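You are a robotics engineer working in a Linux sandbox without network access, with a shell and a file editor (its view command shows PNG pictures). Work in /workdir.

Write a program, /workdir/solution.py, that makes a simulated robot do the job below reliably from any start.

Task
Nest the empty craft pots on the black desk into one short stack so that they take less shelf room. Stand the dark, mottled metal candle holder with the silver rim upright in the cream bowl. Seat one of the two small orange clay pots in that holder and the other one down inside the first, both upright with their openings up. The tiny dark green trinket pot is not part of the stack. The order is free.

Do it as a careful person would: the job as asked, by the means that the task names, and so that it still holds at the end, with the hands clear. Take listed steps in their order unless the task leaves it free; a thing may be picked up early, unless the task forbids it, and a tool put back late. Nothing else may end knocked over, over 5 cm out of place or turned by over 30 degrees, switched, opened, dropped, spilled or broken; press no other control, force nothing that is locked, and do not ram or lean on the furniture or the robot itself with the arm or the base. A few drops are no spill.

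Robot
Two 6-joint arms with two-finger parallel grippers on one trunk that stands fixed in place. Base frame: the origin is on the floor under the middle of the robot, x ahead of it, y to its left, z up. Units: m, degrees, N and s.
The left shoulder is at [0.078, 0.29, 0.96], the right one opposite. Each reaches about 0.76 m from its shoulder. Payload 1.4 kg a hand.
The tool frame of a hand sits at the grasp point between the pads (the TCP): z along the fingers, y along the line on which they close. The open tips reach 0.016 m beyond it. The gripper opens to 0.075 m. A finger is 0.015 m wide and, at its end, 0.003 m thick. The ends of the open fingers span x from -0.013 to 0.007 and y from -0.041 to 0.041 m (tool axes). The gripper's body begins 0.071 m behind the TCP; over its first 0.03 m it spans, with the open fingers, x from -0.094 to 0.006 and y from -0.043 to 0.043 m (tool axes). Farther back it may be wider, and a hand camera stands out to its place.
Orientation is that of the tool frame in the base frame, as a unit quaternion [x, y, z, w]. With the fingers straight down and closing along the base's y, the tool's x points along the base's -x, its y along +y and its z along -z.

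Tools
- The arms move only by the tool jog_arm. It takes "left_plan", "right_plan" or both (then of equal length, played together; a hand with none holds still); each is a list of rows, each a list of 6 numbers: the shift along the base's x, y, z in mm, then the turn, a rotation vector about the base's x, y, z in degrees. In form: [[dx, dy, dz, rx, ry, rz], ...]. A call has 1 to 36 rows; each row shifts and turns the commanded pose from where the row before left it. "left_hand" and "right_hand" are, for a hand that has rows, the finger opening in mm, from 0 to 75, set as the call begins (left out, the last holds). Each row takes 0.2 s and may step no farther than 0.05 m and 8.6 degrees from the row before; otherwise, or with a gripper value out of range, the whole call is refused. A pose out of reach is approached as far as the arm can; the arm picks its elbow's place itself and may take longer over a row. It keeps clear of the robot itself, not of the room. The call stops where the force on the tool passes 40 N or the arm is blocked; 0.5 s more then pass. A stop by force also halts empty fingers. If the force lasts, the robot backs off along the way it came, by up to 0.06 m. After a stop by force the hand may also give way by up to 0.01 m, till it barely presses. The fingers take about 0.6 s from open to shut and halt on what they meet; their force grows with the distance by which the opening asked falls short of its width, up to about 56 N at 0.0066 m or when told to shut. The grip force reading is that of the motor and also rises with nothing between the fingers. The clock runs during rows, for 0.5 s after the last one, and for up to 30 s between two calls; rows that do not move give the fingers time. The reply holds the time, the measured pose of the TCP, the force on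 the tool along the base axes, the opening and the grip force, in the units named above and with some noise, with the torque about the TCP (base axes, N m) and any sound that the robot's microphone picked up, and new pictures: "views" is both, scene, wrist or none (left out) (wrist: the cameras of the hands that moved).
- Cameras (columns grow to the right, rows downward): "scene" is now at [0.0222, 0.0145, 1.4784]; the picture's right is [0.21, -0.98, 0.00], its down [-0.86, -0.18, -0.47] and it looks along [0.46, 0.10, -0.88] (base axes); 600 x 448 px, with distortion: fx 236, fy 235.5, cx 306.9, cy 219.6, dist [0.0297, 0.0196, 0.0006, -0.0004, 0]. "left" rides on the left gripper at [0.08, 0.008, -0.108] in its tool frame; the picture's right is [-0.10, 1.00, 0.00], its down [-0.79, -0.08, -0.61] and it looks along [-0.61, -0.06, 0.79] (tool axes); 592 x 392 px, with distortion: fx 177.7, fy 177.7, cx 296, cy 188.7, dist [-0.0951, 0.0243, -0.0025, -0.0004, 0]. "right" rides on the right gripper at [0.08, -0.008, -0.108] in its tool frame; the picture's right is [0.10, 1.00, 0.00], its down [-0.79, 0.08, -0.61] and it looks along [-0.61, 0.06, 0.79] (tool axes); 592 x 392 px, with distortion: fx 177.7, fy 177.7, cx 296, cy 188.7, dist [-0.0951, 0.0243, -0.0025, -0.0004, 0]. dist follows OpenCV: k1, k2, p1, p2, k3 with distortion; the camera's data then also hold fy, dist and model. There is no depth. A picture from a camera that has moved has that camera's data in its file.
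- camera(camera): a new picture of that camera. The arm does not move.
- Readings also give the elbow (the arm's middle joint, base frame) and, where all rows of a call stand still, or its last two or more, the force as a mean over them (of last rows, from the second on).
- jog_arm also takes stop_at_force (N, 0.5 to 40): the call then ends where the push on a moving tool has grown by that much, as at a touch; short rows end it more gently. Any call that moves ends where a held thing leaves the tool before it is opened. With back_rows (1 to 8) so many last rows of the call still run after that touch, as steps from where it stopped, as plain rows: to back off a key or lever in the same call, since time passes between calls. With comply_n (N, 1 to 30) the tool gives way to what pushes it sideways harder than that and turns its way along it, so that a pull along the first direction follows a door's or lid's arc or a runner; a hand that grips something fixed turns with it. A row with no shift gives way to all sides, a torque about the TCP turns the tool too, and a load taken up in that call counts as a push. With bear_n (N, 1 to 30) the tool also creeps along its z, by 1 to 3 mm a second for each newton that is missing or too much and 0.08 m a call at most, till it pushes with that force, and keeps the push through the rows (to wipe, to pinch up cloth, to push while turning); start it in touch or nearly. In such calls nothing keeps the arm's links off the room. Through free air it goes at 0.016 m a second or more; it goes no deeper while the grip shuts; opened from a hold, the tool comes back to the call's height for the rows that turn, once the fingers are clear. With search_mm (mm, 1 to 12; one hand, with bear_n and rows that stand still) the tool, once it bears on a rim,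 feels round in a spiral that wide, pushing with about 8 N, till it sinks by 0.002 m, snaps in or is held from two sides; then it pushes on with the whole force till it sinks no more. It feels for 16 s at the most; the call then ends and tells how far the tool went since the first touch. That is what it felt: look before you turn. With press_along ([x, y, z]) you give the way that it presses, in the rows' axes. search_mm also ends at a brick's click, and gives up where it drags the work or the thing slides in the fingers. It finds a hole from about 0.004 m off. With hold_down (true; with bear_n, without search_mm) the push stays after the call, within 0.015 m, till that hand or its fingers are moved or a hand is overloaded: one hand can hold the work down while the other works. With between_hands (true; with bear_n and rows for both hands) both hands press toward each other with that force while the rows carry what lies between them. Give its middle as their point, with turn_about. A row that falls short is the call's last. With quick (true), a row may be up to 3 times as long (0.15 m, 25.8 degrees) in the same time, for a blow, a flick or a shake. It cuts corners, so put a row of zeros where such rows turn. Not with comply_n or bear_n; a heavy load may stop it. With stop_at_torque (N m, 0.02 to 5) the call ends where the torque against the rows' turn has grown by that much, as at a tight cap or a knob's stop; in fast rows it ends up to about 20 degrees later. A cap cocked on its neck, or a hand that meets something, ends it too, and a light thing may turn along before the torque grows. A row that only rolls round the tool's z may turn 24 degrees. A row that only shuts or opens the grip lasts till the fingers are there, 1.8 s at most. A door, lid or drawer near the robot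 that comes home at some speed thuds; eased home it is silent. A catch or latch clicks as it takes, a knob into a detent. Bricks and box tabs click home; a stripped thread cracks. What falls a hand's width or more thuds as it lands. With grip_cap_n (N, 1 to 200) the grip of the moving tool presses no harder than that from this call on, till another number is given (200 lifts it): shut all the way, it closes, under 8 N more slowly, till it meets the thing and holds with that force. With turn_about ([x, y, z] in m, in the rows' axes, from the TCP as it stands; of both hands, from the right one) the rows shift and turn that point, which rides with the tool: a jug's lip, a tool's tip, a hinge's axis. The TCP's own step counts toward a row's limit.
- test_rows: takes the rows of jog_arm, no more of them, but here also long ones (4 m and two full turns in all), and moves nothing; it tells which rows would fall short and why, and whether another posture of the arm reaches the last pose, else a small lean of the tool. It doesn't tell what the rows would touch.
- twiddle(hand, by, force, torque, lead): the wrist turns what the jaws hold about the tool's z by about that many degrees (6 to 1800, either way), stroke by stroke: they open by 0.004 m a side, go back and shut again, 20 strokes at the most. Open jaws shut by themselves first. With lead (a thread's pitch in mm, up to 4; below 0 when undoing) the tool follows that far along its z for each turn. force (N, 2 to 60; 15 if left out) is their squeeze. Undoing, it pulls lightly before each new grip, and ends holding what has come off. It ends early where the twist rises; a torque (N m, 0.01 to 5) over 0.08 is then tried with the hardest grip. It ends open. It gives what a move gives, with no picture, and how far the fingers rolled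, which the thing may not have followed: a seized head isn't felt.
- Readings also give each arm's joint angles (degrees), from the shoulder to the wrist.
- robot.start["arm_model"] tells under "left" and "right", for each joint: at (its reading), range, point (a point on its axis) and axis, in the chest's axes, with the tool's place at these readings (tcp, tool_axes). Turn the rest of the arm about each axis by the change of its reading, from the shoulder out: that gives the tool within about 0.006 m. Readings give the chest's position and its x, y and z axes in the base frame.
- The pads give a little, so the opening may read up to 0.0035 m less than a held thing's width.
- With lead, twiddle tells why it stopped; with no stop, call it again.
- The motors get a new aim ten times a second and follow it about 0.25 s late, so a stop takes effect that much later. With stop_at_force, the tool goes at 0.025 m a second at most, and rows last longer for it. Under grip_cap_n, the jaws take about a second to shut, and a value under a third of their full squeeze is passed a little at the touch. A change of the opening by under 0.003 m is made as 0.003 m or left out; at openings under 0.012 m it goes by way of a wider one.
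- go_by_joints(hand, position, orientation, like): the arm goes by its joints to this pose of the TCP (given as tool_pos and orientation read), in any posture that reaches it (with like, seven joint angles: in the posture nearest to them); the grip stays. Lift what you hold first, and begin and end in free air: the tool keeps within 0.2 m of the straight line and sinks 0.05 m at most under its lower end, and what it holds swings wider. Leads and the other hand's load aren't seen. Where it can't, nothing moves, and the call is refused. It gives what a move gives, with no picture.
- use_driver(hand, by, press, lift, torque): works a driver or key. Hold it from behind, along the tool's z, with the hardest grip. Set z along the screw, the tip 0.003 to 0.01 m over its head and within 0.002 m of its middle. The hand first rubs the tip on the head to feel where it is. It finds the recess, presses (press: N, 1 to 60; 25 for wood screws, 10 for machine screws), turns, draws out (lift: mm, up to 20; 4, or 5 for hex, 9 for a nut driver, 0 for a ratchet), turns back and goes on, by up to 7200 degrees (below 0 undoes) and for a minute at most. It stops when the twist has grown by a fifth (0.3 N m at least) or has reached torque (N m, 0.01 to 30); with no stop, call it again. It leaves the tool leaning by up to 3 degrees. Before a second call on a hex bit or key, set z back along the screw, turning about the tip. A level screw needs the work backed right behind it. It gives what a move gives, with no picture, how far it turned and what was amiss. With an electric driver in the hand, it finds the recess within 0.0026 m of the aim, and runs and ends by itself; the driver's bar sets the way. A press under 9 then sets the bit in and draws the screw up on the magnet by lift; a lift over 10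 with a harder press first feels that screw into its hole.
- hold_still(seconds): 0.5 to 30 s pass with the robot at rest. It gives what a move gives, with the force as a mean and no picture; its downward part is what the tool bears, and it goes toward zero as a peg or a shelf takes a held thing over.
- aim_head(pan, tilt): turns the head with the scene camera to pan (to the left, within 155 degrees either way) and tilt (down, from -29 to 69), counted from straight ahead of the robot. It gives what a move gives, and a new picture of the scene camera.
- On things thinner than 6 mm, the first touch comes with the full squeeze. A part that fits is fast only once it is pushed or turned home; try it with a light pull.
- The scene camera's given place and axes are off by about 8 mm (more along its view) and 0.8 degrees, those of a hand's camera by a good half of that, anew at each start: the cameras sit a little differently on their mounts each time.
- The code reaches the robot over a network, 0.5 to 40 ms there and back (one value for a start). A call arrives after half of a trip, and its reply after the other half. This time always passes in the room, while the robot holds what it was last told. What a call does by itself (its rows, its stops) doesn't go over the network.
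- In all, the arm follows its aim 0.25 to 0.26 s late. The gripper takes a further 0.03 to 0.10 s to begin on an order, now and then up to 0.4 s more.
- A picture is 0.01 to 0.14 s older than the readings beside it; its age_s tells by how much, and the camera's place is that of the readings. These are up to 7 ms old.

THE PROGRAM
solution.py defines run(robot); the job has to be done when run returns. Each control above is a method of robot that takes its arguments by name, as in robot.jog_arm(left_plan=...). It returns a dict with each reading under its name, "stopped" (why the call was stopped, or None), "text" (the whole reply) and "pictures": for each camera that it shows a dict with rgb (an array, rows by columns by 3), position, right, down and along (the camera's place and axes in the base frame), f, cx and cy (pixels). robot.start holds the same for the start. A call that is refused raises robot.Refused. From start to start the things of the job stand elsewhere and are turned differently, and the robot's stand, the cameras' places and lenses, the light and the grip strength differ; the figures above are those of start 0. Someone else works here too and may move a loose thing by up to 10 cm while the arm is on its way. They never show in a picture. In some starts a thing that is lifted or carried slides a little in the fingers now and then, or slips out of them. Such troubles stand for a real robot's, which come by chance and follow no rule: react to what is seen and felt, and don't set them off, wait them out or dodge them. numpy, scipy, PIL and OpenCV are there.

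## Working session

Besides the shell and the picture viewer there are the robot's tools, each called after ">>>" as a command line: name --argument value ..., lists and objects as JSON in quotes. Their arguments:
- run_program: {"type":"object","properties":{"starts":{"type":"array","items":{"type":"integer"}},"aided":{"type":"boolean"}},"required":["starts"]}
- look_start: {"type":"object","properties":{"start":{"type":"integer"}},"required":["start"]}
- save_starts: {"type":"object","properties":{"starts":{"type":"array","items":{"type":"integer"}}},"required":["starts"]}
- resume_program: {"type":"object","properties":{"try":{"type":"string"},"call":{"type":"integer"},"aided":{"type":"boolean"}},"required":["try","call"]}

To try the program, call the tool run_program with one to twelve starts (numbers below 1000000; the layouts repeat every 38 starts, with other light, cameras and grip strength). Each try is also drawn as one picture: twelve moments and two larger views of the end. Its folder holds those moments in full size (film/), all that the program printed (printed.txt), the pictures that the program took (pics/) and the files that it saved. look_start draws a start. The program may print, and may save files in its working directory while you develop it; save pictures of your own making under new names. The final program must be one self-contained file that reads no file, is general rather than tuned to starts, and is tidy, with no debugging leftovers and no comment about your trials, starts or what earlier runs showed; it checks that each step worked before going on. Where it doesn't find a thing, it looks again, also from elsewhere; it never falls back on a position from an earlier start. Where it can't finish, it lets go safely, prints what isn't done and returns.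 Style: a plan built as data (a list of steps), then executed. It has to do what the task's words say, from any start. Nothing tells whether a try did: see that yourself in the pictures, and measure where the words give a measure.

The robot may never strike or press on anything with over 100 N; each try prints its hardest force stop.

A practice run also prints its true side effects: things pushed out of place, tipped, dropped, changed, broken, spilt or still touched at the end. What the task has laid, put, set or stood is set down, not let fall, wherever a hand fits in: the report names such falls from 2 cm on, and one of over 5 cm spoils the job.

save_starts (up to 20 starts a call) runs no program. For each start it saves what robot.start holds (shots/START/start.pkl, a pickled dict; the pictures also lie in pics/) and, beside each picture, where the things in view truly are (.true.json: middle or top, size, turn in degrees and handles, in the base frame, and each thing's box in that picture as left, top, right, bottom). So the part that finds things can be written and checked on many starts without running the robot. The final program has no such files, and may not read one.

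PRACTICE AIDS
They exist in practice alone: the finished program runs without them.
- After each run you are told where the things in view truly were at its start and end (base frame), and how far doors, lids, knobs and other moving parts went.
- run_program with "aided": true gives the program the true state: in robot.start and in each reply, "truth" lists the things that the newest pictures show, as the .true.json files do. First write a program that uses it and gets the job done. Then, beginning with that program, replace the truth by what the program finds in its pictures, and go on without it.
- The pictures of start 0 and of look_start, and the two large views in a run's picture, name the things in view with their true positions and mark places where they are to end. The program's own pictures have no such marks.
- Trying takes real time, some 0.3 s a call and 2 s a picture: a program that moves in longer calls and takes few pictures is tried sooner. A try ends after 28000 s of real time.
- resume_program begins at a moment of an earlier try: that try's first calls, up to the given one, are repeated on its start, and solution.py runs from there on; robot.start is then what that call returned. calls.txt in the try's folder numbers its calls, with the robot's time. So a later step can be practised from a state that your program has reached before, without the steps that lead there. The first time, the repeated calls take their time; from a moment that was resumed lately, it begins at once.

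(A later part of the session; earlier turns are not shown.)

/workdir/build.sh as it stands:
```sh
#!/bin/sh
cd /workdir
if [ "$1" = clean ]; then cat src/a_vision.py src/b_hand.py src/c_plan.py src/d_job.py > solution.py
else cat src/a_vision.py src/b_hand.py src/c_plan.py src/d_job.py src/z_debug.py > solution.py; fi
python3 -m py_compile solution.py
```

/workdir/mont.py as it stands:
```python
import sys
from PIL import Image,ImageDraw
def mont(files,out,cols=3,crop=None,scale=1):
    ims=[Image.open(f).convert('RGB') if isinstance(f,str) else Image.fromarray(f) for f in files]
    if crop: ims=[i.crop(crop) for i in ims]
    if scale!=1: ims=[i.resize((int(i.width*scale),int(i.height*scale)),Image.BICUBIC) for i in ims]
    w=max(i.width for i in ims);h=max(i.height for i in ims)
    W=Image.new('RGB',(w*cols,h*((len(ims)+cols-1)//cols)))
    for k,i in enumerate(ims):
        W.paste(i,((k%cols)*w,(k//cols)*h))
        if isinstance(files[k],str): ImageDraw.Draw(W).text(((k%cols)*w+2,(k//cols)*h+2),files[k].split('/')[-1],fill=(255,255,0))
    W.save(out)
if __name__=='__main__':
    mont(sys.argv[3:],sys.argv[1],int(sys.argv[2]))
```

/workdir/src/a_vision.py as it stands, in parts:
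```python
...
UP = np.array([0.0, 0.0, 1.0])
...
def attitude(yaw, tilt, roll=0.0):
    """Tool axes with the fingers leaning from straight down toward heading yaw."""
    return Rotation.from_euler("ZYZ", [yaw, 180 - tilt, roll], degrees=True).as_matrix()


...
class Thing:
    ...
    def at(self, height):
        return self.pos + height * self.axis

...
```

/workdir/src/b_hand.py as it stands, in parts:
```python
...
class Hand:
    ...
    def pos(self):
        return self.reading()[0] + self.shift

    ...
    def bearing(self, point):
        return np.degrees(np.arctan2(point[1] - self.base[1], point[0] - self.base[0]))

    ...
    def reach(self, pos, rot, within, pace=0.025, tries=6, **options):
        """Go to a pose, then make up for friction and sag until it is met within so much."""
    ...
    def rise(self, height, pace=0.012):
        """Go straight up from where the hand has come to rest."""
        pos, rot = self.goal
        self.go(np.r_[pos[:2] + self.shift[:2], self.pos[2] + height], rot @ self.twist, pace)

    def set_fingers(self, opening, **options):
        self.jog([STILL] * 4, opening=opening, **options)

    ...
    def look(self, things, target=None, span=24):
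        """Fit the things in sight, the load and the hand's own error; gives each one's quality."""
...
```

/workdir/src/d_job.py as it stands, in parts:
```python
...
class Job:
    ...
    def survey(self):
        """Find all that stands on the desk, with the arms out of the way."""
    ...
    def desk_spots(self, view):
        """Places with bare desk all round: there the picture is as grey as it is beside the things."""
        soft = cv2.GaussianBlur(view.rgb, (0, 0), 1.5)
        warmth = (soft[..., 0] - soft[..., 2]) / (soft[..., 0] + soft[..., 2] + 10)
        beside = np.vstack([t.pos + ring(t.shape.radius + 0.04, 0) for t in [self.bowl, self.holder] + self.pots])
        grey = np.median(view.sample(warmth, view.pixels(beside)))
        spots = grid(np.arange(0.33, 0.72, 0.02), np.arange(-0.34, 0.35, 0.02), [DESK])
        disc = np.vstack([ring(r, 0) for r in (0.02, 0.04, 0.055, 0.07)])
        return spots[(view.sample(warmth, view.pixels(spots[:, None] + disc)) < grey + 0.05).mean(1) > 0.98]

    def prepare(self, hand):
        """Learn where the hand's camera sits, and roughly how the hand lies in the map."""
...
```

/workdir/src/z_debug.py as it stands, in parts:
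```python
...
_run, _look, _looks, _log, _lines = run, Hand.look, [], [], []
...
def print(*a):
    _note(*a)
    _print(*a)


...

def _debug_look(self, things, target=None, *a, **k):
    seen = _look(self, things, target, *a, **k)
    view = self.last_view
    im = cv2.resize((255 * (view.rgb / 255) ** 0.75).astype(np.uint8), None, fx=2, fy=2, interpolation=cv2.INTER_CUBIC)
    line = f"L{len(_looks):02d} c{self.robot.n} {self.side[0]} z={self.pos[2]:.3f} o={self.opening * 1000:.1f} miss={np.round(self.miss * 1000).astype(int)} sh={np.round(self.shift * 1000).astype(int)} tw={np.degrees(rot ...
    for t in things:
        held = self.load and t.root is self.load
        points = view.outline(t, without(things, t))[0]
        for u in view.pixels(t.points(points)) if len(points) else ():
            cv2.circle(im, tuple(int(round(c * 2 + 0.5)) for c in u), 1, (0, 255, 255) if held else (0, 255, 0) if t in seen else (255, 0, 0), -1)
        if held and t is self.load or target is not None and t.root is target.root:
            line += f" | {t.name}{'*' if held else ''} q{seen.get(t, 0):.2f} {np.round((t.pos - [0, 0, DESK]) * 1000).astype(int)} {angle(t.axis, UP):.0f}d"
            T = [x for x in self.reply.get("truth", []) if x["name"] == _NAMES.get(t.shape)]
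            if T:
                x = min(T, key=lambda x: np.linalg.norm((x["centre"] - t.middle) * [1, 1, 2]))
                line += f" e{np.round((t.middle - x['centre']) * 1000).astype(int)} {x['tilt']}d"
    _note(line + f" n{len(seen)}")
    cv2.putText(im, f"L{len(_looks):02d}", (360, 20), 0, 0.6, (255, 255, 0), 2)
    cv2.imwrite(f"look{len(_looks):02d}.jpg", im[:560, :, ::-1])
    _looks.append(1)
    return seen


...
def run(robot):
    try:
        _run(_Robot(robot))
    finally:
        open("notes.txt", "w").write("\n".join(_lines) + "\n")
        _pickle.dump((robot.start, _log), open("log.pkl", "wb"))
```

```bash
cd /workdir && sed -i 's/np.arange(0.33, 0.72, 0.02)/np.arange(0.38, 0.72, 0.02)/' src/d_job.py && ./build.sh
```

```text
(no output)
```

>>> run_program --starts '[30,6,22,11]' --aided true

```text
start 30: the program crashed; ended at 120 s after 72 calls; force stops 0; side effects: votive is still touched; picture: runs/007_start30/film.png
truly, at the start (base frame, m): votive holder middle [0.412, -0.245, 0.771], turned 125.0 degrees; sorting bowl middle [0.525, -0.026, 0.762], turned -90.0 degrees; small clay pot middle [0.367, 0.015, 0.763], turned 9.0 degrees; small clay pot middle [0.667, 0.111, 0.763], turned 12.0 degrees
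truly, at the end (base frame, m): votive holder middle [0.253, -0.473, 0.992], turned 90.0 degrees; sorting bowl middle [0.525, -0.026, 0.762], turned -90.0 degrees; small clay pot middle [0.249, -0.472, 0.988], turned -61.0 degrees; small clay pot middle [0.667, 0.111, 0.763], turned 12.0 degrees
plan 1s: pot>holder r12; pot>pot l47; holder>bowl r22
Setback: the holder is not where it was
Traceback (most recent call last):
  File "solution.py", line 990, in run
    job.execute(job.plan())
    ~~~~~~~~~~~^^^^^^^^^^^^
  File "solution.py", line 971, in execute
    self.check(step)
    ~~~~~~~~~~^^^^^^
  File "solution.py", line 963, in check
    seen = self.see(step.hand, step.thing, 14)
  File "solution.py", line 881, in see
    raise Setback(f"the {thing.root.name} is not where it was")
<run_path>.Setback: the holder is not where it was

During handling of the above exception, another exception occurred:

Traceback (most recent call last):
  File "solution.py", line 1087, in run
    _run(_Robot(robot))
    ~~~~^^^^^^^^^^^^^^^
  File "solution.py", line 997, in run
    job.survey()
    ~~~~~~~~~~^^
  File "solution.py", line 802, in survey
    raise Setback(f"the {missing.name} is nowhere to be seen")
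<run_path>.Setback: the holder is nowhere to be seen

start 6: the program ran to its end; ended at 58 s after 31 calls; force stops 0; side effects: tower pots is still touched; picture: runs/007_start6/film.png
truly, at the start (base frame, m): votive holder middle [0.571, -0.207, 0.771], turned -89.0 degrees; sorting bowl middle [0.52, 0.109, 0.762], turned -127.0 degrees; small clay pot middle [0.326, 0.07, 0.763], turned 114.0 degrees; small clay pot middle [0.377, 0.194, 0.763], turned 169.0 degrees
truly, at the end (base frame, m): votive holder middle [0.571, -0.207, 0.771], turned -89.0 degrees; sorting bowl middle [0.52, 0.109, 0.762], turned -127.0 degrees; small clay pot middle [0.569, -0.201, 0.845], turned 71.0 degrees; small clay pot middle [0.377, 0.194, 0.763], turned 169.0 degrees; trinket pot lid middle [0.63, 0.3, 0.781], turned -90.0 degrees; trinket pot middle [0.63, 0.3, 0.757], turned -90.0 degrees
plan 0s: pot>holder r12; pot>pot r27; holder>bowl r32
Setback: the holder is not where it was

start 22: the program ran to its end; ended at 122 s after 76 calls; force stops 0; side effects: tower pots is still touched; votive is still touched; picture: runs/007_start22/film.png
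truly, at the start (base frame, m): votive holder middle [0.558, -0.146, 0.771], turned 104.0 degrees; sorting bowl middle [0.588, 0.139, 0.762], turned -169.0 degrees; small clay pot middle [0.407, 0.014, 0.763], turned -179.0 degrees; small clay pot middle [0.52, 0.308, 0.763], turned 159.0 degrees
truly, at the end (base frame, m): votive holder middle [0.436, 0.131, 0.771], turned 146.0 degrees; sorting bowl middle [0.588, 0.139, 0.762], turned -169.0 degrees; small clay pot middle [0.438, 0.13, 0.784], turned -162.0 degrees; small clay pot middle [0.52, 0.308, 0.763], turned 159.0 degrees; trinket pot lid middle [0.73, 0.272, 0.781], turned -90.0 degrees; trinket pot middle [0.73, 0.272, 0.757], turned -90.0 degrees
truly, parts that move: printer head clean button slides from 0 (shut) to 3 (open) mm: -0 at the start, -0 to -0 on the way, -0 at the end; printer test page button slides from 0 (shut) to 3 (open) mm: -0 at the start, -0 to -0 on the way, -0 at the end
plan 1s: holder>[44 14] r22; pot>holder l12; pot>pot l12; holder>bowl l27
Setback: the pot does not go down

start 11: the program crashed; ended at 187 s after 126 calls; force stops 0; side effects: none; picture: runs/007_start11/film.png
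truly, at the start (base frame, m): votive holder middle [0.724, -0.008, 0.771], turned 158.0 degrees; sorting bowl middle [0.551, 0.194, 0.762], turned 127.0 degrees; small clay pot middle [0.54, -0.017, 0.763], turned 15.0 degrees; small clay pot middle [0.401, 0.344, 0.763], turned 114.0 degrees; trinket pot lid middle [0.474, 0.488, 0.781], turned -45.0 degrees
truly, at the end (base frame, m): votive holder middle [0.466, 0.079, 0.771], turned 175.0 degrees; sorting bowl middle [0.551, 0.194, 0.762], turned 127.0 degrees; small clay pot middle [0.54, -0.017, 0.763], turned 15.0 degrees; small clay pot middle [0.332, 0.328, 0.763], turned 113.0 degrees; trinket pot lid middle [0.474, 0.488, 0.781], turned -45.0 degrees; trinket pot middle [0.474, 0.488, 0.757], turned -45.0 degrees
plan 1s: holder>[46  8] l52N; pot>holder l12; pot>pot l27; holder>bowl l12
Setback: the fingers do not get round the holder
plan 1s: holder>[46  8] l52N; pot>holder l12; pot>pot l27; holder>bowl l12
Setback: the pot is not where it was
Traceback (most recent call last):
  File "solution.py", line 990, in run
    job.execute(job.plan())
    ~~~~~~~~~~~^^^^^^^^^^^^
  File "solution.py", line 969, in execute
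    self.take(step)
    ~~~~~~~~~^^^^^^
  File "solution.py", line 1073, in _debug_take
    return _take(self, step)
  File "solution.py", line 900, in take
    self.see(hand, thing, 14)
    ~~~~~~~~^^^^^^^^^^^^^^^^^
  File "solution.py", line 881, in see
    raise Setback(f"the {thing.root.name} is not where it was")
<run_path>.Setback: the pot is not where it was

During handling of the above exception, another exception occurred:

Traceback (most recent call last):
  File "solution.py", line 1087, in run
    _run(_Robot(robot))
    ~~~~^^^^^^^^^^^^^^^
  File "solution.py", line 997, in run
    job.survey()
    ~~~~~~~~~~^^
  File "solution.py", line 802, in survey
    raise Setback(f"the {missing.name} is nowhere to be seen")
<run_path>.Setback: the holder is nowhere to be seen
```

```bash
cd /workdir && for s in 30 6 22 11; do echo "--- $s"; cut -c1-260 runs/007_start$s/notes.txt; done
```

```text
--- 30
calibrate left 0.23 [-1.5 -2.3 -2.5]
calibrate left -0.11 [-0.8 -2.3 -4.5]
calibrate left 0.10 [3.8 4.2 1.8]
L00 c19 l z=1.010 o=74.8 miss=[0 0 1] sh=[11 -1 11] tw=[ 0.8 -1.5 -2.5] n3
calibrate right 0.58 [-1.5 -3.3  0.5]
L01 c26 r z=1.008 o=75.0 miss=[-1  0  1] sh=[17 -6  9] tw=[ 0.6 -0.8 -3.3] n3
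map [('bowl', [543, -31, 740], None), ('holder', [431, -250, 740], None), ('pot', [684, 103, 740], None), ('pot', [384, 9, 740], None)]
plan 1s: pot>holder r12; pot>pot l47; holder>bowl r22
== pot into the holder right Grip(point=(0, 0, 0.041), depth=0.003, opening=0.075, tilt=12, roll=0.0, tips=0.0)
L02 c29 r z=0.868 o=75.0 miss=[ 0  2 -2] sh=[19 -4  1] tw=[ 0.7 -0.5 -3.5] | pot q0.98 [384   9   0] 0d e[17 -6  0] 0d n2
L03 c32 r z=0.827 o=75.0 miss=[0 0 1] sh=[20 -4  0] tw=[ 0.8 -0.3 -3.5] | pot q0.96 [384   8   0] 0d e[17 -7  0] 0d n2
L04 c38 r z=0.780 o=75.0 miss=[1 1 4] sh=[19 -5  0] tw=[ 0.8 -0.7 -3.7] | pot q0.93 [384  10   0] 0d e[17 -5  0] 0d n1
L05 c45 r z=0.853 o=52.1 miss=[ 4  4 13] sh=[19 -4  0] tw=[ 0.7 -0.3 -3.7] | pot* q1.00 [378   4  69] 2d e[17 -6  1] 2d n2
L06 c47 r z=0.861 o=52.1 miss=[2 0 8] sh=[20 -2  2] tw=[ 0.4 -0.6 -3.3] | holder q0.72 [ 430 -248    0] 0d e[18 -3  0] 0d | pot* q0.92 [ 425 -246   78] 4d e[17 -3  1] 1d n3
L07 c53 r z=0.858 o=52.1 miss=[ 0  0 -1] sh=[20 -2  2] tw=[ 0.2 -0.7 -3. ] | holder q0.69 [ 431 -247    0] 0d e[19 -2  0] 0d | pot* q0.92 [ 431 -248   75] 0d e[17 -2  1] 3d n4
L08 c59 r z=0.802 o=52.1 miss=[ 1  0 -1] sh=[21  0  0] tw=[ 0.3 -1.1 -2.9] | holder q0.71 [ 431 -244    0] 0d e[19  1  0] 0d | pot* q0.84 [ 430 -245   23] 2d e[17  0  3] 3d n3
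L09 c62 r z=0.788 o=52.1 miss=[  2   1 -10] sh=[20  0  1] tw=[ 0.1 -0.5 -2.8] | holder q0.68 [ 435 -241    0] 0d e[20  0  0] 0d | pot* q0.88 [ 427 -245   10] 1d e[17  0  4] 2d n3
L10 c65 r z=0.853 o=55.4 miss=[ 8  0 11] sh=[20 -1  1] tw=[ 0.2 -0.5 -2.7] | holder q0.00 [ 435 -241    0] 0d e[ 25   1 -61] 2d | pot q0.00 [ 427 -245    3] 0d e[ 22  -2 -61] 2d n1
Setback: the holder is not where it was
--- 6
calibrate left 0.89 [-3.5 -0.2  0.8]
L00 c9 l z=0.995 o=75.2 miss=[ 1 -1  0] sh=[-25  32  -5] tw=[ 2.2  6.4 -3.4] n2
calibrate right 0.93 [ 3.3 -0.2 -1.2]
L01 c16 r z=0.996 o=74.8 miss=[0 2 1] sh=[-4 13 -2] tw=[1.1 3.2 0.4] n2
map [('bowl', [527, 109, 740], None), ('holder', [581, -204, 740], None), ('pot', [380, 200, 740], None), ('pot', [330, 80, 740], None), ('trinket', [625, 310, 740], None)]
plan 0s: pot>holder r12; pot>pot r27; holder>bowl r32
== pot into the holder right Grip(point=(0, 0, 0.041), depth=0.003, opening=0.075, tilt=12, roll=0.0, tips=0.0)
L02 c19 r z=0.871 o=74.8 miss=[ 0 -1 -3] sh=[ 8 -2 -8] tw=[1.7 4.3 1.6] | pot q0.98 [329  80   0] 0d e[ 3 10  0] 0d n3
L03 c22 r z=0.828 o=74.8 miss=[0 0 0] sh=[ 9 -2 -8] tw=[1.7 4.5 1.6] | pot q0.96 [327  82   0] 0d e[ 1 12  0] 0d n2
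L04 c25 r z=0.785 o=74.8 miss=[1 0 0] sh=[10 -3 -7] tw=[1.2 4.8 1.4] | pot q0.98 [327  83   0] 0d e[ 1 13  0] 0d n1
L05 c29 r z=0.849 o=46.0 miss=[ 3  4 16] sh=[ 9 -3 -7] tw=[1.3 4.8 1.5] | pot* q1.00 [323  77  66] 2d e[ 2 12  0] 2d n2
L06 c31 r z=0.865 o=46.0 miss=[ 1 -1  3] sh=[ 2  3 -4] tw=[-0.   4.1 -0.4] | holder q0.00 [ 581 -204    0] 0d e[10  3  0] 0d | pot* q0.91 [ 570 -195   83] 2d e[2 5 1] 1d n2
Setback: the holder is not where it was
--- 22
calibrate left 0.95 [-3.   4.2  1.2]
L00 c9 l z=1.006 o=75.0 miss=[0 0 0] sh=[11 18  6] tw=[-0.3 -2.7 -1.9] n4
calibrate right 0.95 [-0.2 -0.2 -2.8]
L01 c16 r z=0.997 o=74.8 miss=[1 0 0] sh=[ 0  7 -3] tw=[0.  3.9 3.7] n4
map [('bowl', [596, 142, 740], None), ('holder', [568, -142, 740], None), ('pot', [414, 20, 740], None), ('pot', [530, 312, 740], None), ('trinket', [730, 275, 740], None)]
plan 1s: holder>[44 14] r22; pot>holder l12; pot>pot l12; holder>bowl l27
== holder to a handier place right Grip(point=(0, 0.0405, 0.052), depth=0.005, opening=0.022, tilt=22, roll=0.0, tips=0.0)
L02 c19 r z=0.889 o=22.1 miss=[ 0  1 -6] sh=[ 4 -1 -6] tw=[0.1 5.2 3.6] | holder q0.72 [ 564 -140    0] 0d e[6 6 0] 0d n3
L03 c25 r z=0.838 o=22.1 miss=[0 0 2] sh=[ 4 -1 -8] tw=[0.1 5.4 3.5] | holder q0.71 [ 565 -140    0] 0d e[7 6 0] 0d n3
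L04 c30 r z=0.796 o=22.1 miss=[-1  0  1] sh=[ 4 -1 -7] tw=[0.2 5.1 3.4] | holder q0.77 [ 566 -139    0] 0d e[8 7 0] 0d n3
L05 c35 r z=0.848 o=6.7 miss=[ 5  2 20] sh=[ 4  0 -7] tw=[0.2 5.3 3.5] | holder* q0.95 [ 565 -143   55] 5d e[8 7 1] 5d n3
L06 c37 r z=0.854 o=6.7 miss=[ 0  4 15] sh=[ 3 -8 -7] tw=[1.1 6.  5.2] | holder* q0.73 [437 125  57] 3d e[ 4 12  4] 3d n2
L07 c41 r z=0.808 o=6.7 miss=[1 0 1] sh=[  7  -8 -10] tw=[0.8 5.8 5.3] | holder* q0.67 [444 139  11] 1d e[ 7 10  1] 1d n2
L08 c44 r z=0.799 o=6.7 miss=[-1 -1 -7] sh=[  7  -8 -11] tw=[1.  5.8 5.1] | holder* q0.62 [443 141   3] 1d e[ 7 10  2] 2d n2
L09 c47 r z=0.886 o=21.6 miss=[ -2  -3 -13] sh=[  8  -9 -12] tw=[0.8 5.2 5.2] | holder q0.65 [443 143   0] 0d e[ 7 11  0] 0d n2
== pot into the holder left Grip(point=(0, 0, 0.041), depth=0.003, opening=0.075, tilt=12, roll=0.0, tips=0.0)
L10 c50 l z=0.874 o=75.0 miss=[ 0  0 -3] sh=[4 7 4] tw=[-2. -3. -1.] | pot q0.92 [414  27   0] 0d e[ 7 13  0] 0d n2
L11 c54 l z=0.826 o=75.0 miss=[ 0 -1  2] sh=[4 4 3] tw=[-2.2 -3.1 -1.3] | pot q0.98 [415  25   0] 0d e[ 8 11  0] 0d n3
L12 c58 l z=0.784 o=75.0 miss=[ 0 -1  0] sh=[4 5 4] tw=[-2.3 -3.  -1.3] | pot q1.00 [414  23   0] 0d e[7 9 0] 0d n2
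L13 c63 l z=0.846 o=51.4 miss=[ 5 -5 17] sh=[5 6 3] tw=[-2.2 -3.  -1.2] | pot* q1.00 [408  30  63] 2d e[ 7 10 -1] 2d n3
L14 c65 l z=0.853 o=51.4 miss=[ 4 -1 12] sh=[6 6 3] tw=[-1.2 -4.5 -0.8] | holder q0.54 [444 141   0] 0d e[8 9 0] 0d | pot* q0.82 [439 143  72] 2d e[ 7 11 -1] 1d n3
L15 c68 l z=0.854 o=51.4 miss=[ 1 -1  1] sh=[6 7 3] tw=[-1.  -4.7 -0.9] | holder q0.55 [444 141   0] 0d e[8 9 0] 0d | pot* q0.85 [443 143  73] 0d e[ 6 10 -1] 3d n3
L16 c73 l z=0.799 o=51.4 miss=[ 0  1 -1] sh=[7 5 0] tw=[-2.5 -4.5 -0.8] | holder q0.68 [441 141   0] 0d e[ 5 10  0] 0d | pot* q0.63 [444 138  21] 2d e[ 5  8 -1] 2d n3
L17 c76 l z=0.798 o=51.4 miss=[ -2   2 -21] sh=[7 4 0] tw=[-2.7 -4.6 -0.8] | holder q0.66 [441 140   0] 0d e[5 9 0] 0d | pot* q0.77 [444 138  20] 2d e[5 8 0] 3d n3
Setback: the pot does not go down
--- 11
calibrate left 0.96 [-1.5  2.5 -0.8]
L00 c9 l z=1.003 o=75.0 miss=[ 0 -2  2] sh=[0 7 5] tw=[ 0.1  0.5 -0.5] n4
calibrate right 0.92 [ 0.8 -1.2 -3.5]
L01 c16 r z=1.011 o=74.6 miss=[0 1 1] sh=[-7 -3 12] tw=[-0.2 -1.4  3.9] n3
map [('bowl', [551, 195, 740], None), ('holder', [730, -8, 740], None), ('pot', [403, 349, 740], None), ('pot', [542, -17, 740], None), ('trinket', [470, 480, 740], None), ('trinket', [690, -285, 740], None), ('trinket', [910, -580, 740], None)]
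plan 1s: holder>[46  8] l52N; pot>holder l12; pot>pot l27; holder>bowl l12
== holder to a handier place left Grip(point=(-0.04, 0, 0.06), depth=-0.001, opening=0.05, tilt=52, roll=-90, tips=52)
L02 c19 l z=0.895 o=50.0 miss=[-1  0 -7] sh=[1 6 3] tw=[-0.7  0.6 -0.9] | holder q0.84 [727  -6   0] 0d e[3 2 0] 0d n1
L03 c22 l z=0.844 o=50.0 miss=[ 0 -1 -1] sh=[0 5 3] tw=[-0.4  0.3 -0.7] | holder q0.89 [730  -4   0] 0d e[6 4 0] 0d n1
L04 c27 l z=0.797 o=50.0 miss=[-1  0  1] sh=[-2  6  1] tw=[-0.2  0.1 -0.3] | holder q0.97 [736  -6   0] 0d e[3 7 0] 0d n1
L05 c36 l z=0.842 o=50.0 miss=[1 0 3] sh=[-2  6  1] tw=[-0.4  0.2 -0.4] | holder q0.90 [737  -7   0] 0d e[4 6 0] 0d n1
L06 c47 l z=0.837 o=49.6 miss=[-14   8 -34] sh=[-4  8  4] tw=[ 0.1  0.4 -0.4] | holder q0.92 [745 -14   0] 0d e[-1  6  0] 0d n1
L07 c56 l z=0.842 o=50.0 miss=[1 0 1] sh=[-4  7  2] tw=[-0.3  0.6 -0.5] | holder q0.92 [749 -11   0] 0d e[1 4 0] 0d n1
L08 c65 l z=0.834 o=49.6 miss=[-12   7 -33] sh=[-5  7  4] tw=[ 0.   0.6 -0.4] | holder q0.92 [752 -11   0] 0d e[-2  7  0] 0d n1
Setback: the fingers do not get round the holder
map [('bowl', [555, 195, 740], None), ('holder', [730, 0, 740], None), ('pot', [405, 345, 740], None), ('pot', [540, -15, 740], None), ('trinket', [470, 480, 740], None), ('trinket', [685, -285, 740], None), ('trinket', [905, -585, 740], None)]
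plan 1s: holder>[46  8] l52N; pot>holder l12; pot>pot l27; holder>bowl l12
== holder to a handier place left Grip(point=(-0.04, 0, 0.06), depth=-0.001, opening=0.05, tilt=52, roll=-90, tips=52)
L09 c72 l z=0.856 o=50.0 miss=[12 -9 32] sh=[-4  6  3] tw=[-0.4  0.7 -0.4] | holder q0.93 [726   3   0] 0d e[-1  3  0] 0d n1
L10 c80 l z=0.845 o=50.0 miss=[-1  1 -2] sh=[-4  6  1] tw=[-0.5  0.7 -0.1] | holder q0.91 [727   3   0] 0d e[0 3 0] 0d n1
L11 c92 l z=0.796 o=50.0 miss=[0 1 2] sh=[-5  7  0] tw=[-0.2  0.6  0.3] | holder q0.97 [731   2   0] 0d e[-1  5  0] 0d n1
L12 c98 l z=0.838 o=1.9 miss=[ 7 -3 31] sh=[-5  7  0] tw=[-0.2  0.6  0.3] | holder* q0.17 [752  -8  90] 49d e[-14   6  17] 48d n1
L13 c100 l z=0.856 o=1.9 miss=[ 0 -3 15] sh=[-1  7  1] tw=[ 1.  -0.7  0.4] | holder* q0.62 [461  85  43] 1d e[-4  0  3] 6d n3
L14 c105 l z=0.825 o=1.9 miss=[1 0 4] sh=[-1  5  1] tw=[ 0.9 -1.1  0.4] | holder* q0.54 [458  79  12] 1d e[-4  0  3] 5d n2
L15 c108 l z=0.817 o=1.9 miss=[-2  2 -9] sh=[-1  4  1] tw=[ 0.9 -1.3  0.3] | holder* q0.63 [461  77   8] 1d e[-5  1  5] 4d n2
L16 c111 l z=0.888 o=29.9 miss=[2 0 4] sh=[-2  4  2] tw=[ 0.7 -1.5  0.3] | holder q0.69 [465  82   0] 0d e[-1  3  0] 0d n2
== pot into the holder left Grip(point=(0, 0, 0.041), depth=0.003, opening=0.075, tilt=12, roll=0.0, tips=0.0)
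L17 c113 l z=0.875 o=74.8 miss=[-1  1 -1] sh=[-2  9  3] tw=[ 0.2 -0.5  0.1] | pot q0.96 [401 354   0] 0d e[ 0 10  0] 0d n3
L18 c119 l z=0.827 o=74.8 miss=[ 1 -1  1] sh=[-3  9  2] tw=[ 0.3 -0.9  0.1] | pot q0.00 [401 354   0] 0d e[69 26  0] 0d n1
Setback: the pot is not where it was
```

```bash
cd /workdir && cat > lk.py <<'E'
import sys,glob
from mont import mont
fs=[]
for a in sys.argv[1:]:
    d,ls=a.split(':');d=sorted(glob.glob(f'runs/{d}'))[-1] if '_' in d else sorted(glob.glob(f'runs/*_start{d}'))[-1]
    for l in ls.split(','):
        r=list(map(int,l.split('-')))
        fs+=[f'{d}/look{i:02d}.jpg' for i in range(r[0],r[-1]+1)]
mont(fs,'v/a.png',4,(280,20,900,520),0.62)
E
python3 lk.py 30:7-10 6:5-6 22:14-19 11:2-5
```

```text
Traceback (most recent call last):
  File "/workdir/lk.py", line 9, in <module>
    mont(fs,'v/a.png',4,(280,20,900,520),0.62)
    ~~~~^^^^^^^^^^^^^^^^^^^^^^^^^^^^^^^^^^^^^^
  File "/workdir/mont.py", line 4, in mont
    ims=[Image.open(f).convert('RGB') if isinstance(f,str) else Image.fromarray(f) for f in files]
         ~~~~~~~~~~^^^
FileNotFoundError: [Errno 2] No such file or directory: 'runs/007_start22/look18.jpg'
```

View /workdir/v/a.png

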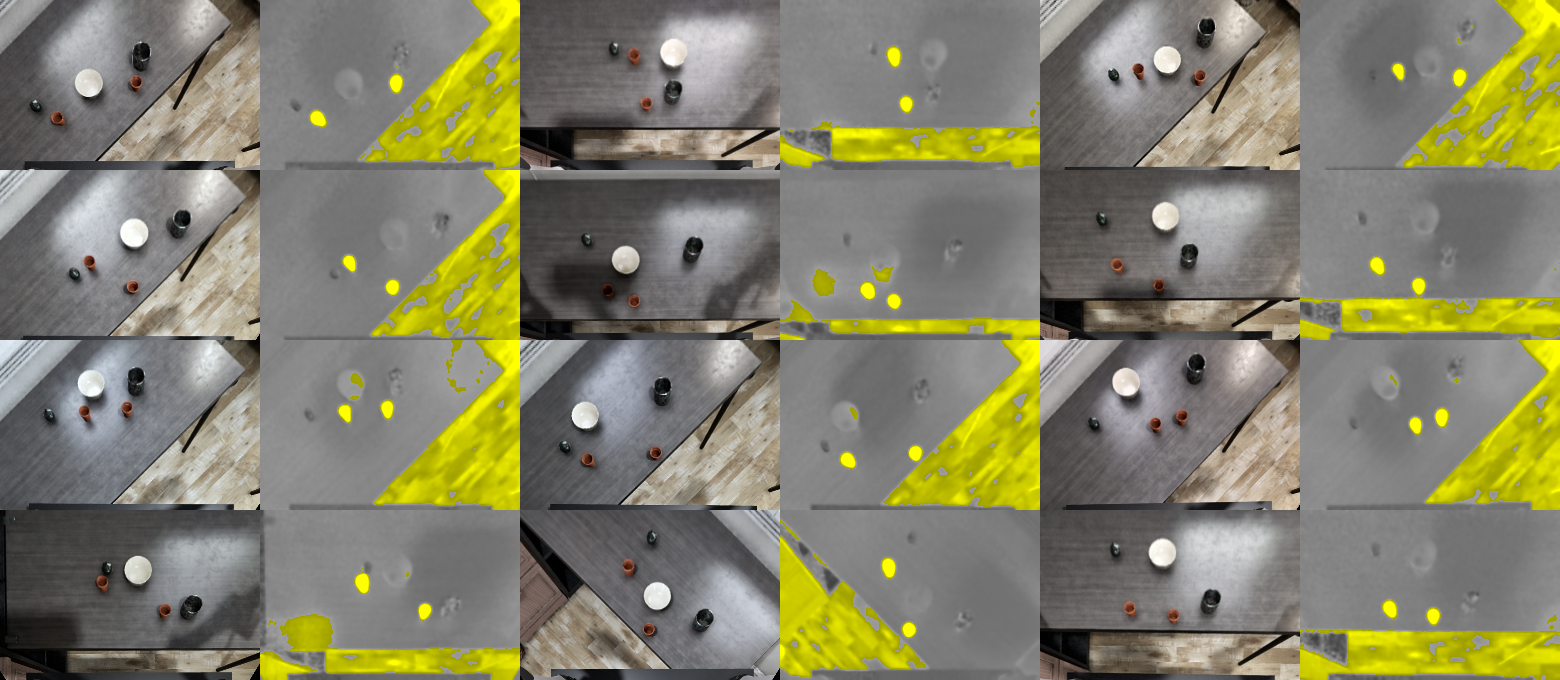

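```bash
cd /workdir && python3 lk.py 30:7-10 6:5-6 22:5,14-17 11:4,6,12,13,14
```

```text
(no output)
```

View /workdir/v/a.png

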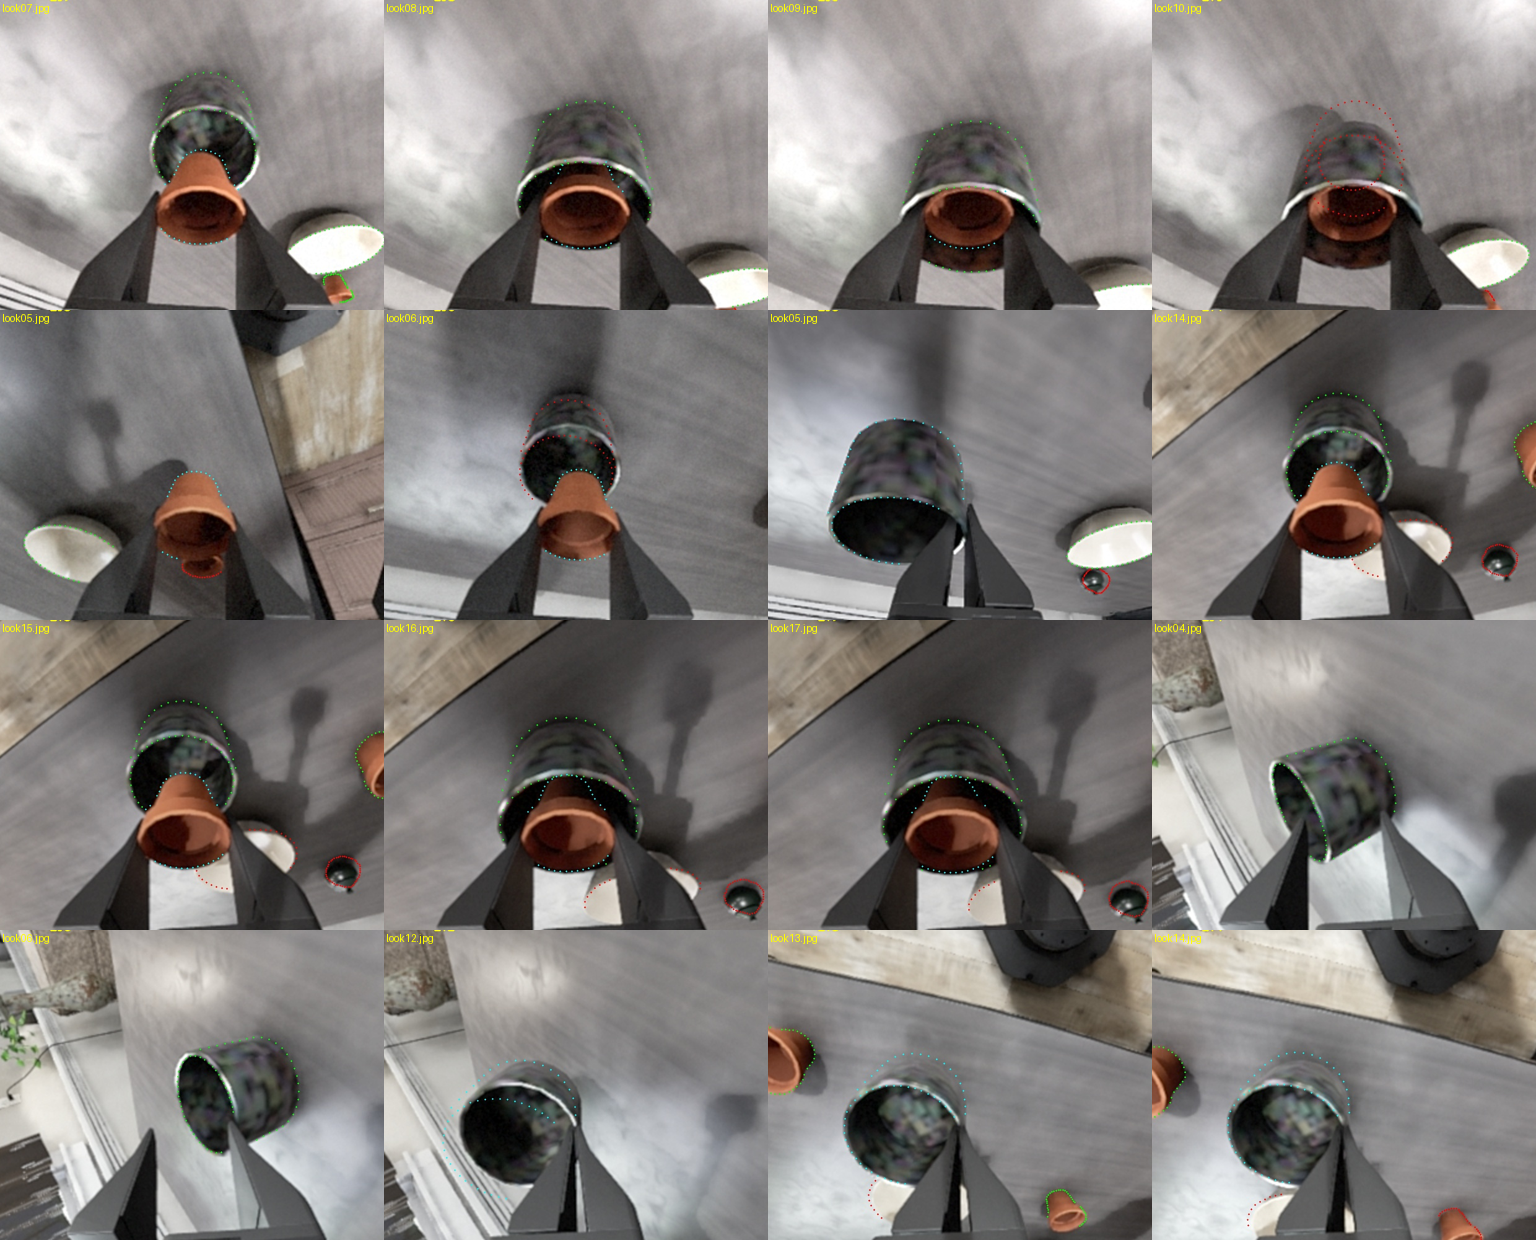

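```bash
cd /workdir && python3 - <<'E'
s=open('src/z_debug.py').read()
s=s.replace('''def _debug_look(self, things, target=None, *a, **k):
    seen = _look(self, things, target, *a, **k)
''','''def _pack(things):
    return [(t.name, t.pos.copy(), t.axis.copy(), things.index(t.on) if t.on else None) for t in things]


def _debug_look(self, things, target=None, span=24):
    state = dict(side=self.side, shift=self.shift, twist=self.twist, mount=self.mount, doubt=self.doubt, seen_from=self.seen_from,
                 load=things.index(self.load) if self.load else None, held=self.held and (self.held.pos, self.held.axis),
                 things=_pack(things), target=things.index(target) if target else None, span=span, call=len(_log))
    seen = _look(self, things, target, span)
''').replace("_looks.append(1)","_looks.append(state)").replace('''_pickle.dump((robot.start, _log), open("log.pkl", "wb"))''','''_pickle.dump((robot.start, _log), open("log.pkl", "wb"))
        _pickle.dump(_looks, open("looks.pkl", "wb"))''')
open('src/z_debug.py','w').write(s)
E
cat > src/x_probe.py <<'E'


def run(robot):
    job = Job(robot)
    job.survey()
    hand = job.hands[1]
    job.prepare(hand)
    h = job.holder
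    for tilt, offs in ((12, (0, 11, 22, 33)), (27, (0, 22)), (42, (0, 22))):
        for off in offs:
            def pose(depth):
                rot = attitude(hand.bearing(h.pos) + off, tilt)
                return h.at(0.062 - depth) - rot @ [-0.001, 0, 0.016 - 0.008] + 0.008 * np.cos(np.radians(tilt)) * UP, rot
            hand.reach(*pose(-0.03), 0.003, opening=0.03)
            hand.look(job.things, h, 28)
            out = []
            for depth in (0.006, 0.011, 0.016, 0.021, 0.026, 0.031):
                hand.reach(*pose(depth), 0.0015, 0.01, 4)
                z = hand.pos[2] + hand.rot[2, 2] * 0.016
                hand.set_fingers(0.075)
                out.append(f"{(0.802 - z) * 1000:.0f}:{hand.opening * 1000:.1f}")
                hand.set_fingers(0.03)
            T = [x for x in hand.reply["truth"] if "holder" in x["name"]]
            print(tilt, off, "rel yaw", T and round((T[0]["yaw"] - hand.bearing(h.pos) - off) % 45), out)
    hand.rise(0.08)
E
cat src/a_vision.py src/b_hand.py src/c_plan.py src/d_job.py src/x_probe.py src/z_debug.py > solution.py
python3 - <<'E'
import pickle
from mont import mont
s,log=pickle.load(open('runs/007_start30/log.pkl','rb'))
ims=[r['pictures']['left']['rgb'] for n,k,r in log[:18] if r.get('pictures',{}).get('left') is not None]
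import numpy as np
ims=[np.array(i)[60:300,150:450] for i in ims[:6]]
from PIL import Image
ims+=[np.array(Image.open(f'runs/007_start11/look{i}.jpg').crop((330,100,830,500)).resize((300,240))) for i in (11,12,13)]
mont(ims,'v/a.png',3,None,1.7)
E
```

```text
(no output)
```

>>> run_program --starts '[22]' --aided true

```text
start 22: the program ran to its end; ended at 541 s after 300 calls; force stops 0; side effects: none; picture: runs/008_start22/film.png
truly, at the start (base frame, m): votive holder middle [0.558, -0.146, 0.771], turned 104.0 degrees; sorting bowl middle [0.588, 0.139, 0.762], turned -169.0 degrees; small clay pot middle [0.407, 0.014, 0.763], turned -179.0 degrees; small clay pot middle [0.52, 0.308, 0.763], turned 159.0 degrees
truly, at the end (base frame, m): votive holder middle [0.499, -0.146, 0.771], turned 73.0 degrees; sorting bowl middle [0.588, 0.139, 0.762], turned -169.0 degrees; small clay pot middle [0.407, 0.014, 0.763], turned -179.0 degrees; small clay pot middle [0.52, 0.308, 0.763], turned 159.0 degrees
truly, parts that move: printer head clean button slides from 0 (shut) to 3 (open) mm: -0 at the start, -0 to -0 on the way, -0 at the end; printer test page button slides from 0 (shut) to 3 (open) mm: -0 at the start, -0 to -0 on the way, -0 at the end
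12 0 rel yaw 42 ['4:62.4', '11:56.7', '16:53.8', '21:48.3', '27:46.4', '31:41.6']
12 11 rel yaw 28 ['7:60.1', '13:59.0', '17:58.0', '21:56.5', '26:52.5', '33:46.2']
12 22 rel yaw 17 ['5:63.4', '11:60.7', '17:57.1', '21:53.6', '26:52.1', '31:43.7']
12 33 rel yaw 23 ['6:61.9', '-1:74.5', '17:74.5', '12:75.0', '25:75.0', '30:74.8']
27 0 rel yaw 8 ['13:74.8', '14:75.0', '17:74.5', '22:74.5', '27:74.5', '34:74.5']
27 22 rel yaw 23 ['6:61.7', '10:60.1', '18:57.5', '22:54.4', '26:50.8', '31:46.4']
42 0 rel yaw 40 ['7:63.0', '12:45.8', '16:44.1', '19:49.8', '25:54.6', '29:55.9']
42 22 rel yaw 26 ['7:61.7', '12:58.6', '17:54.6', '22:57.3', '26:55.4', '31:47.0']
```

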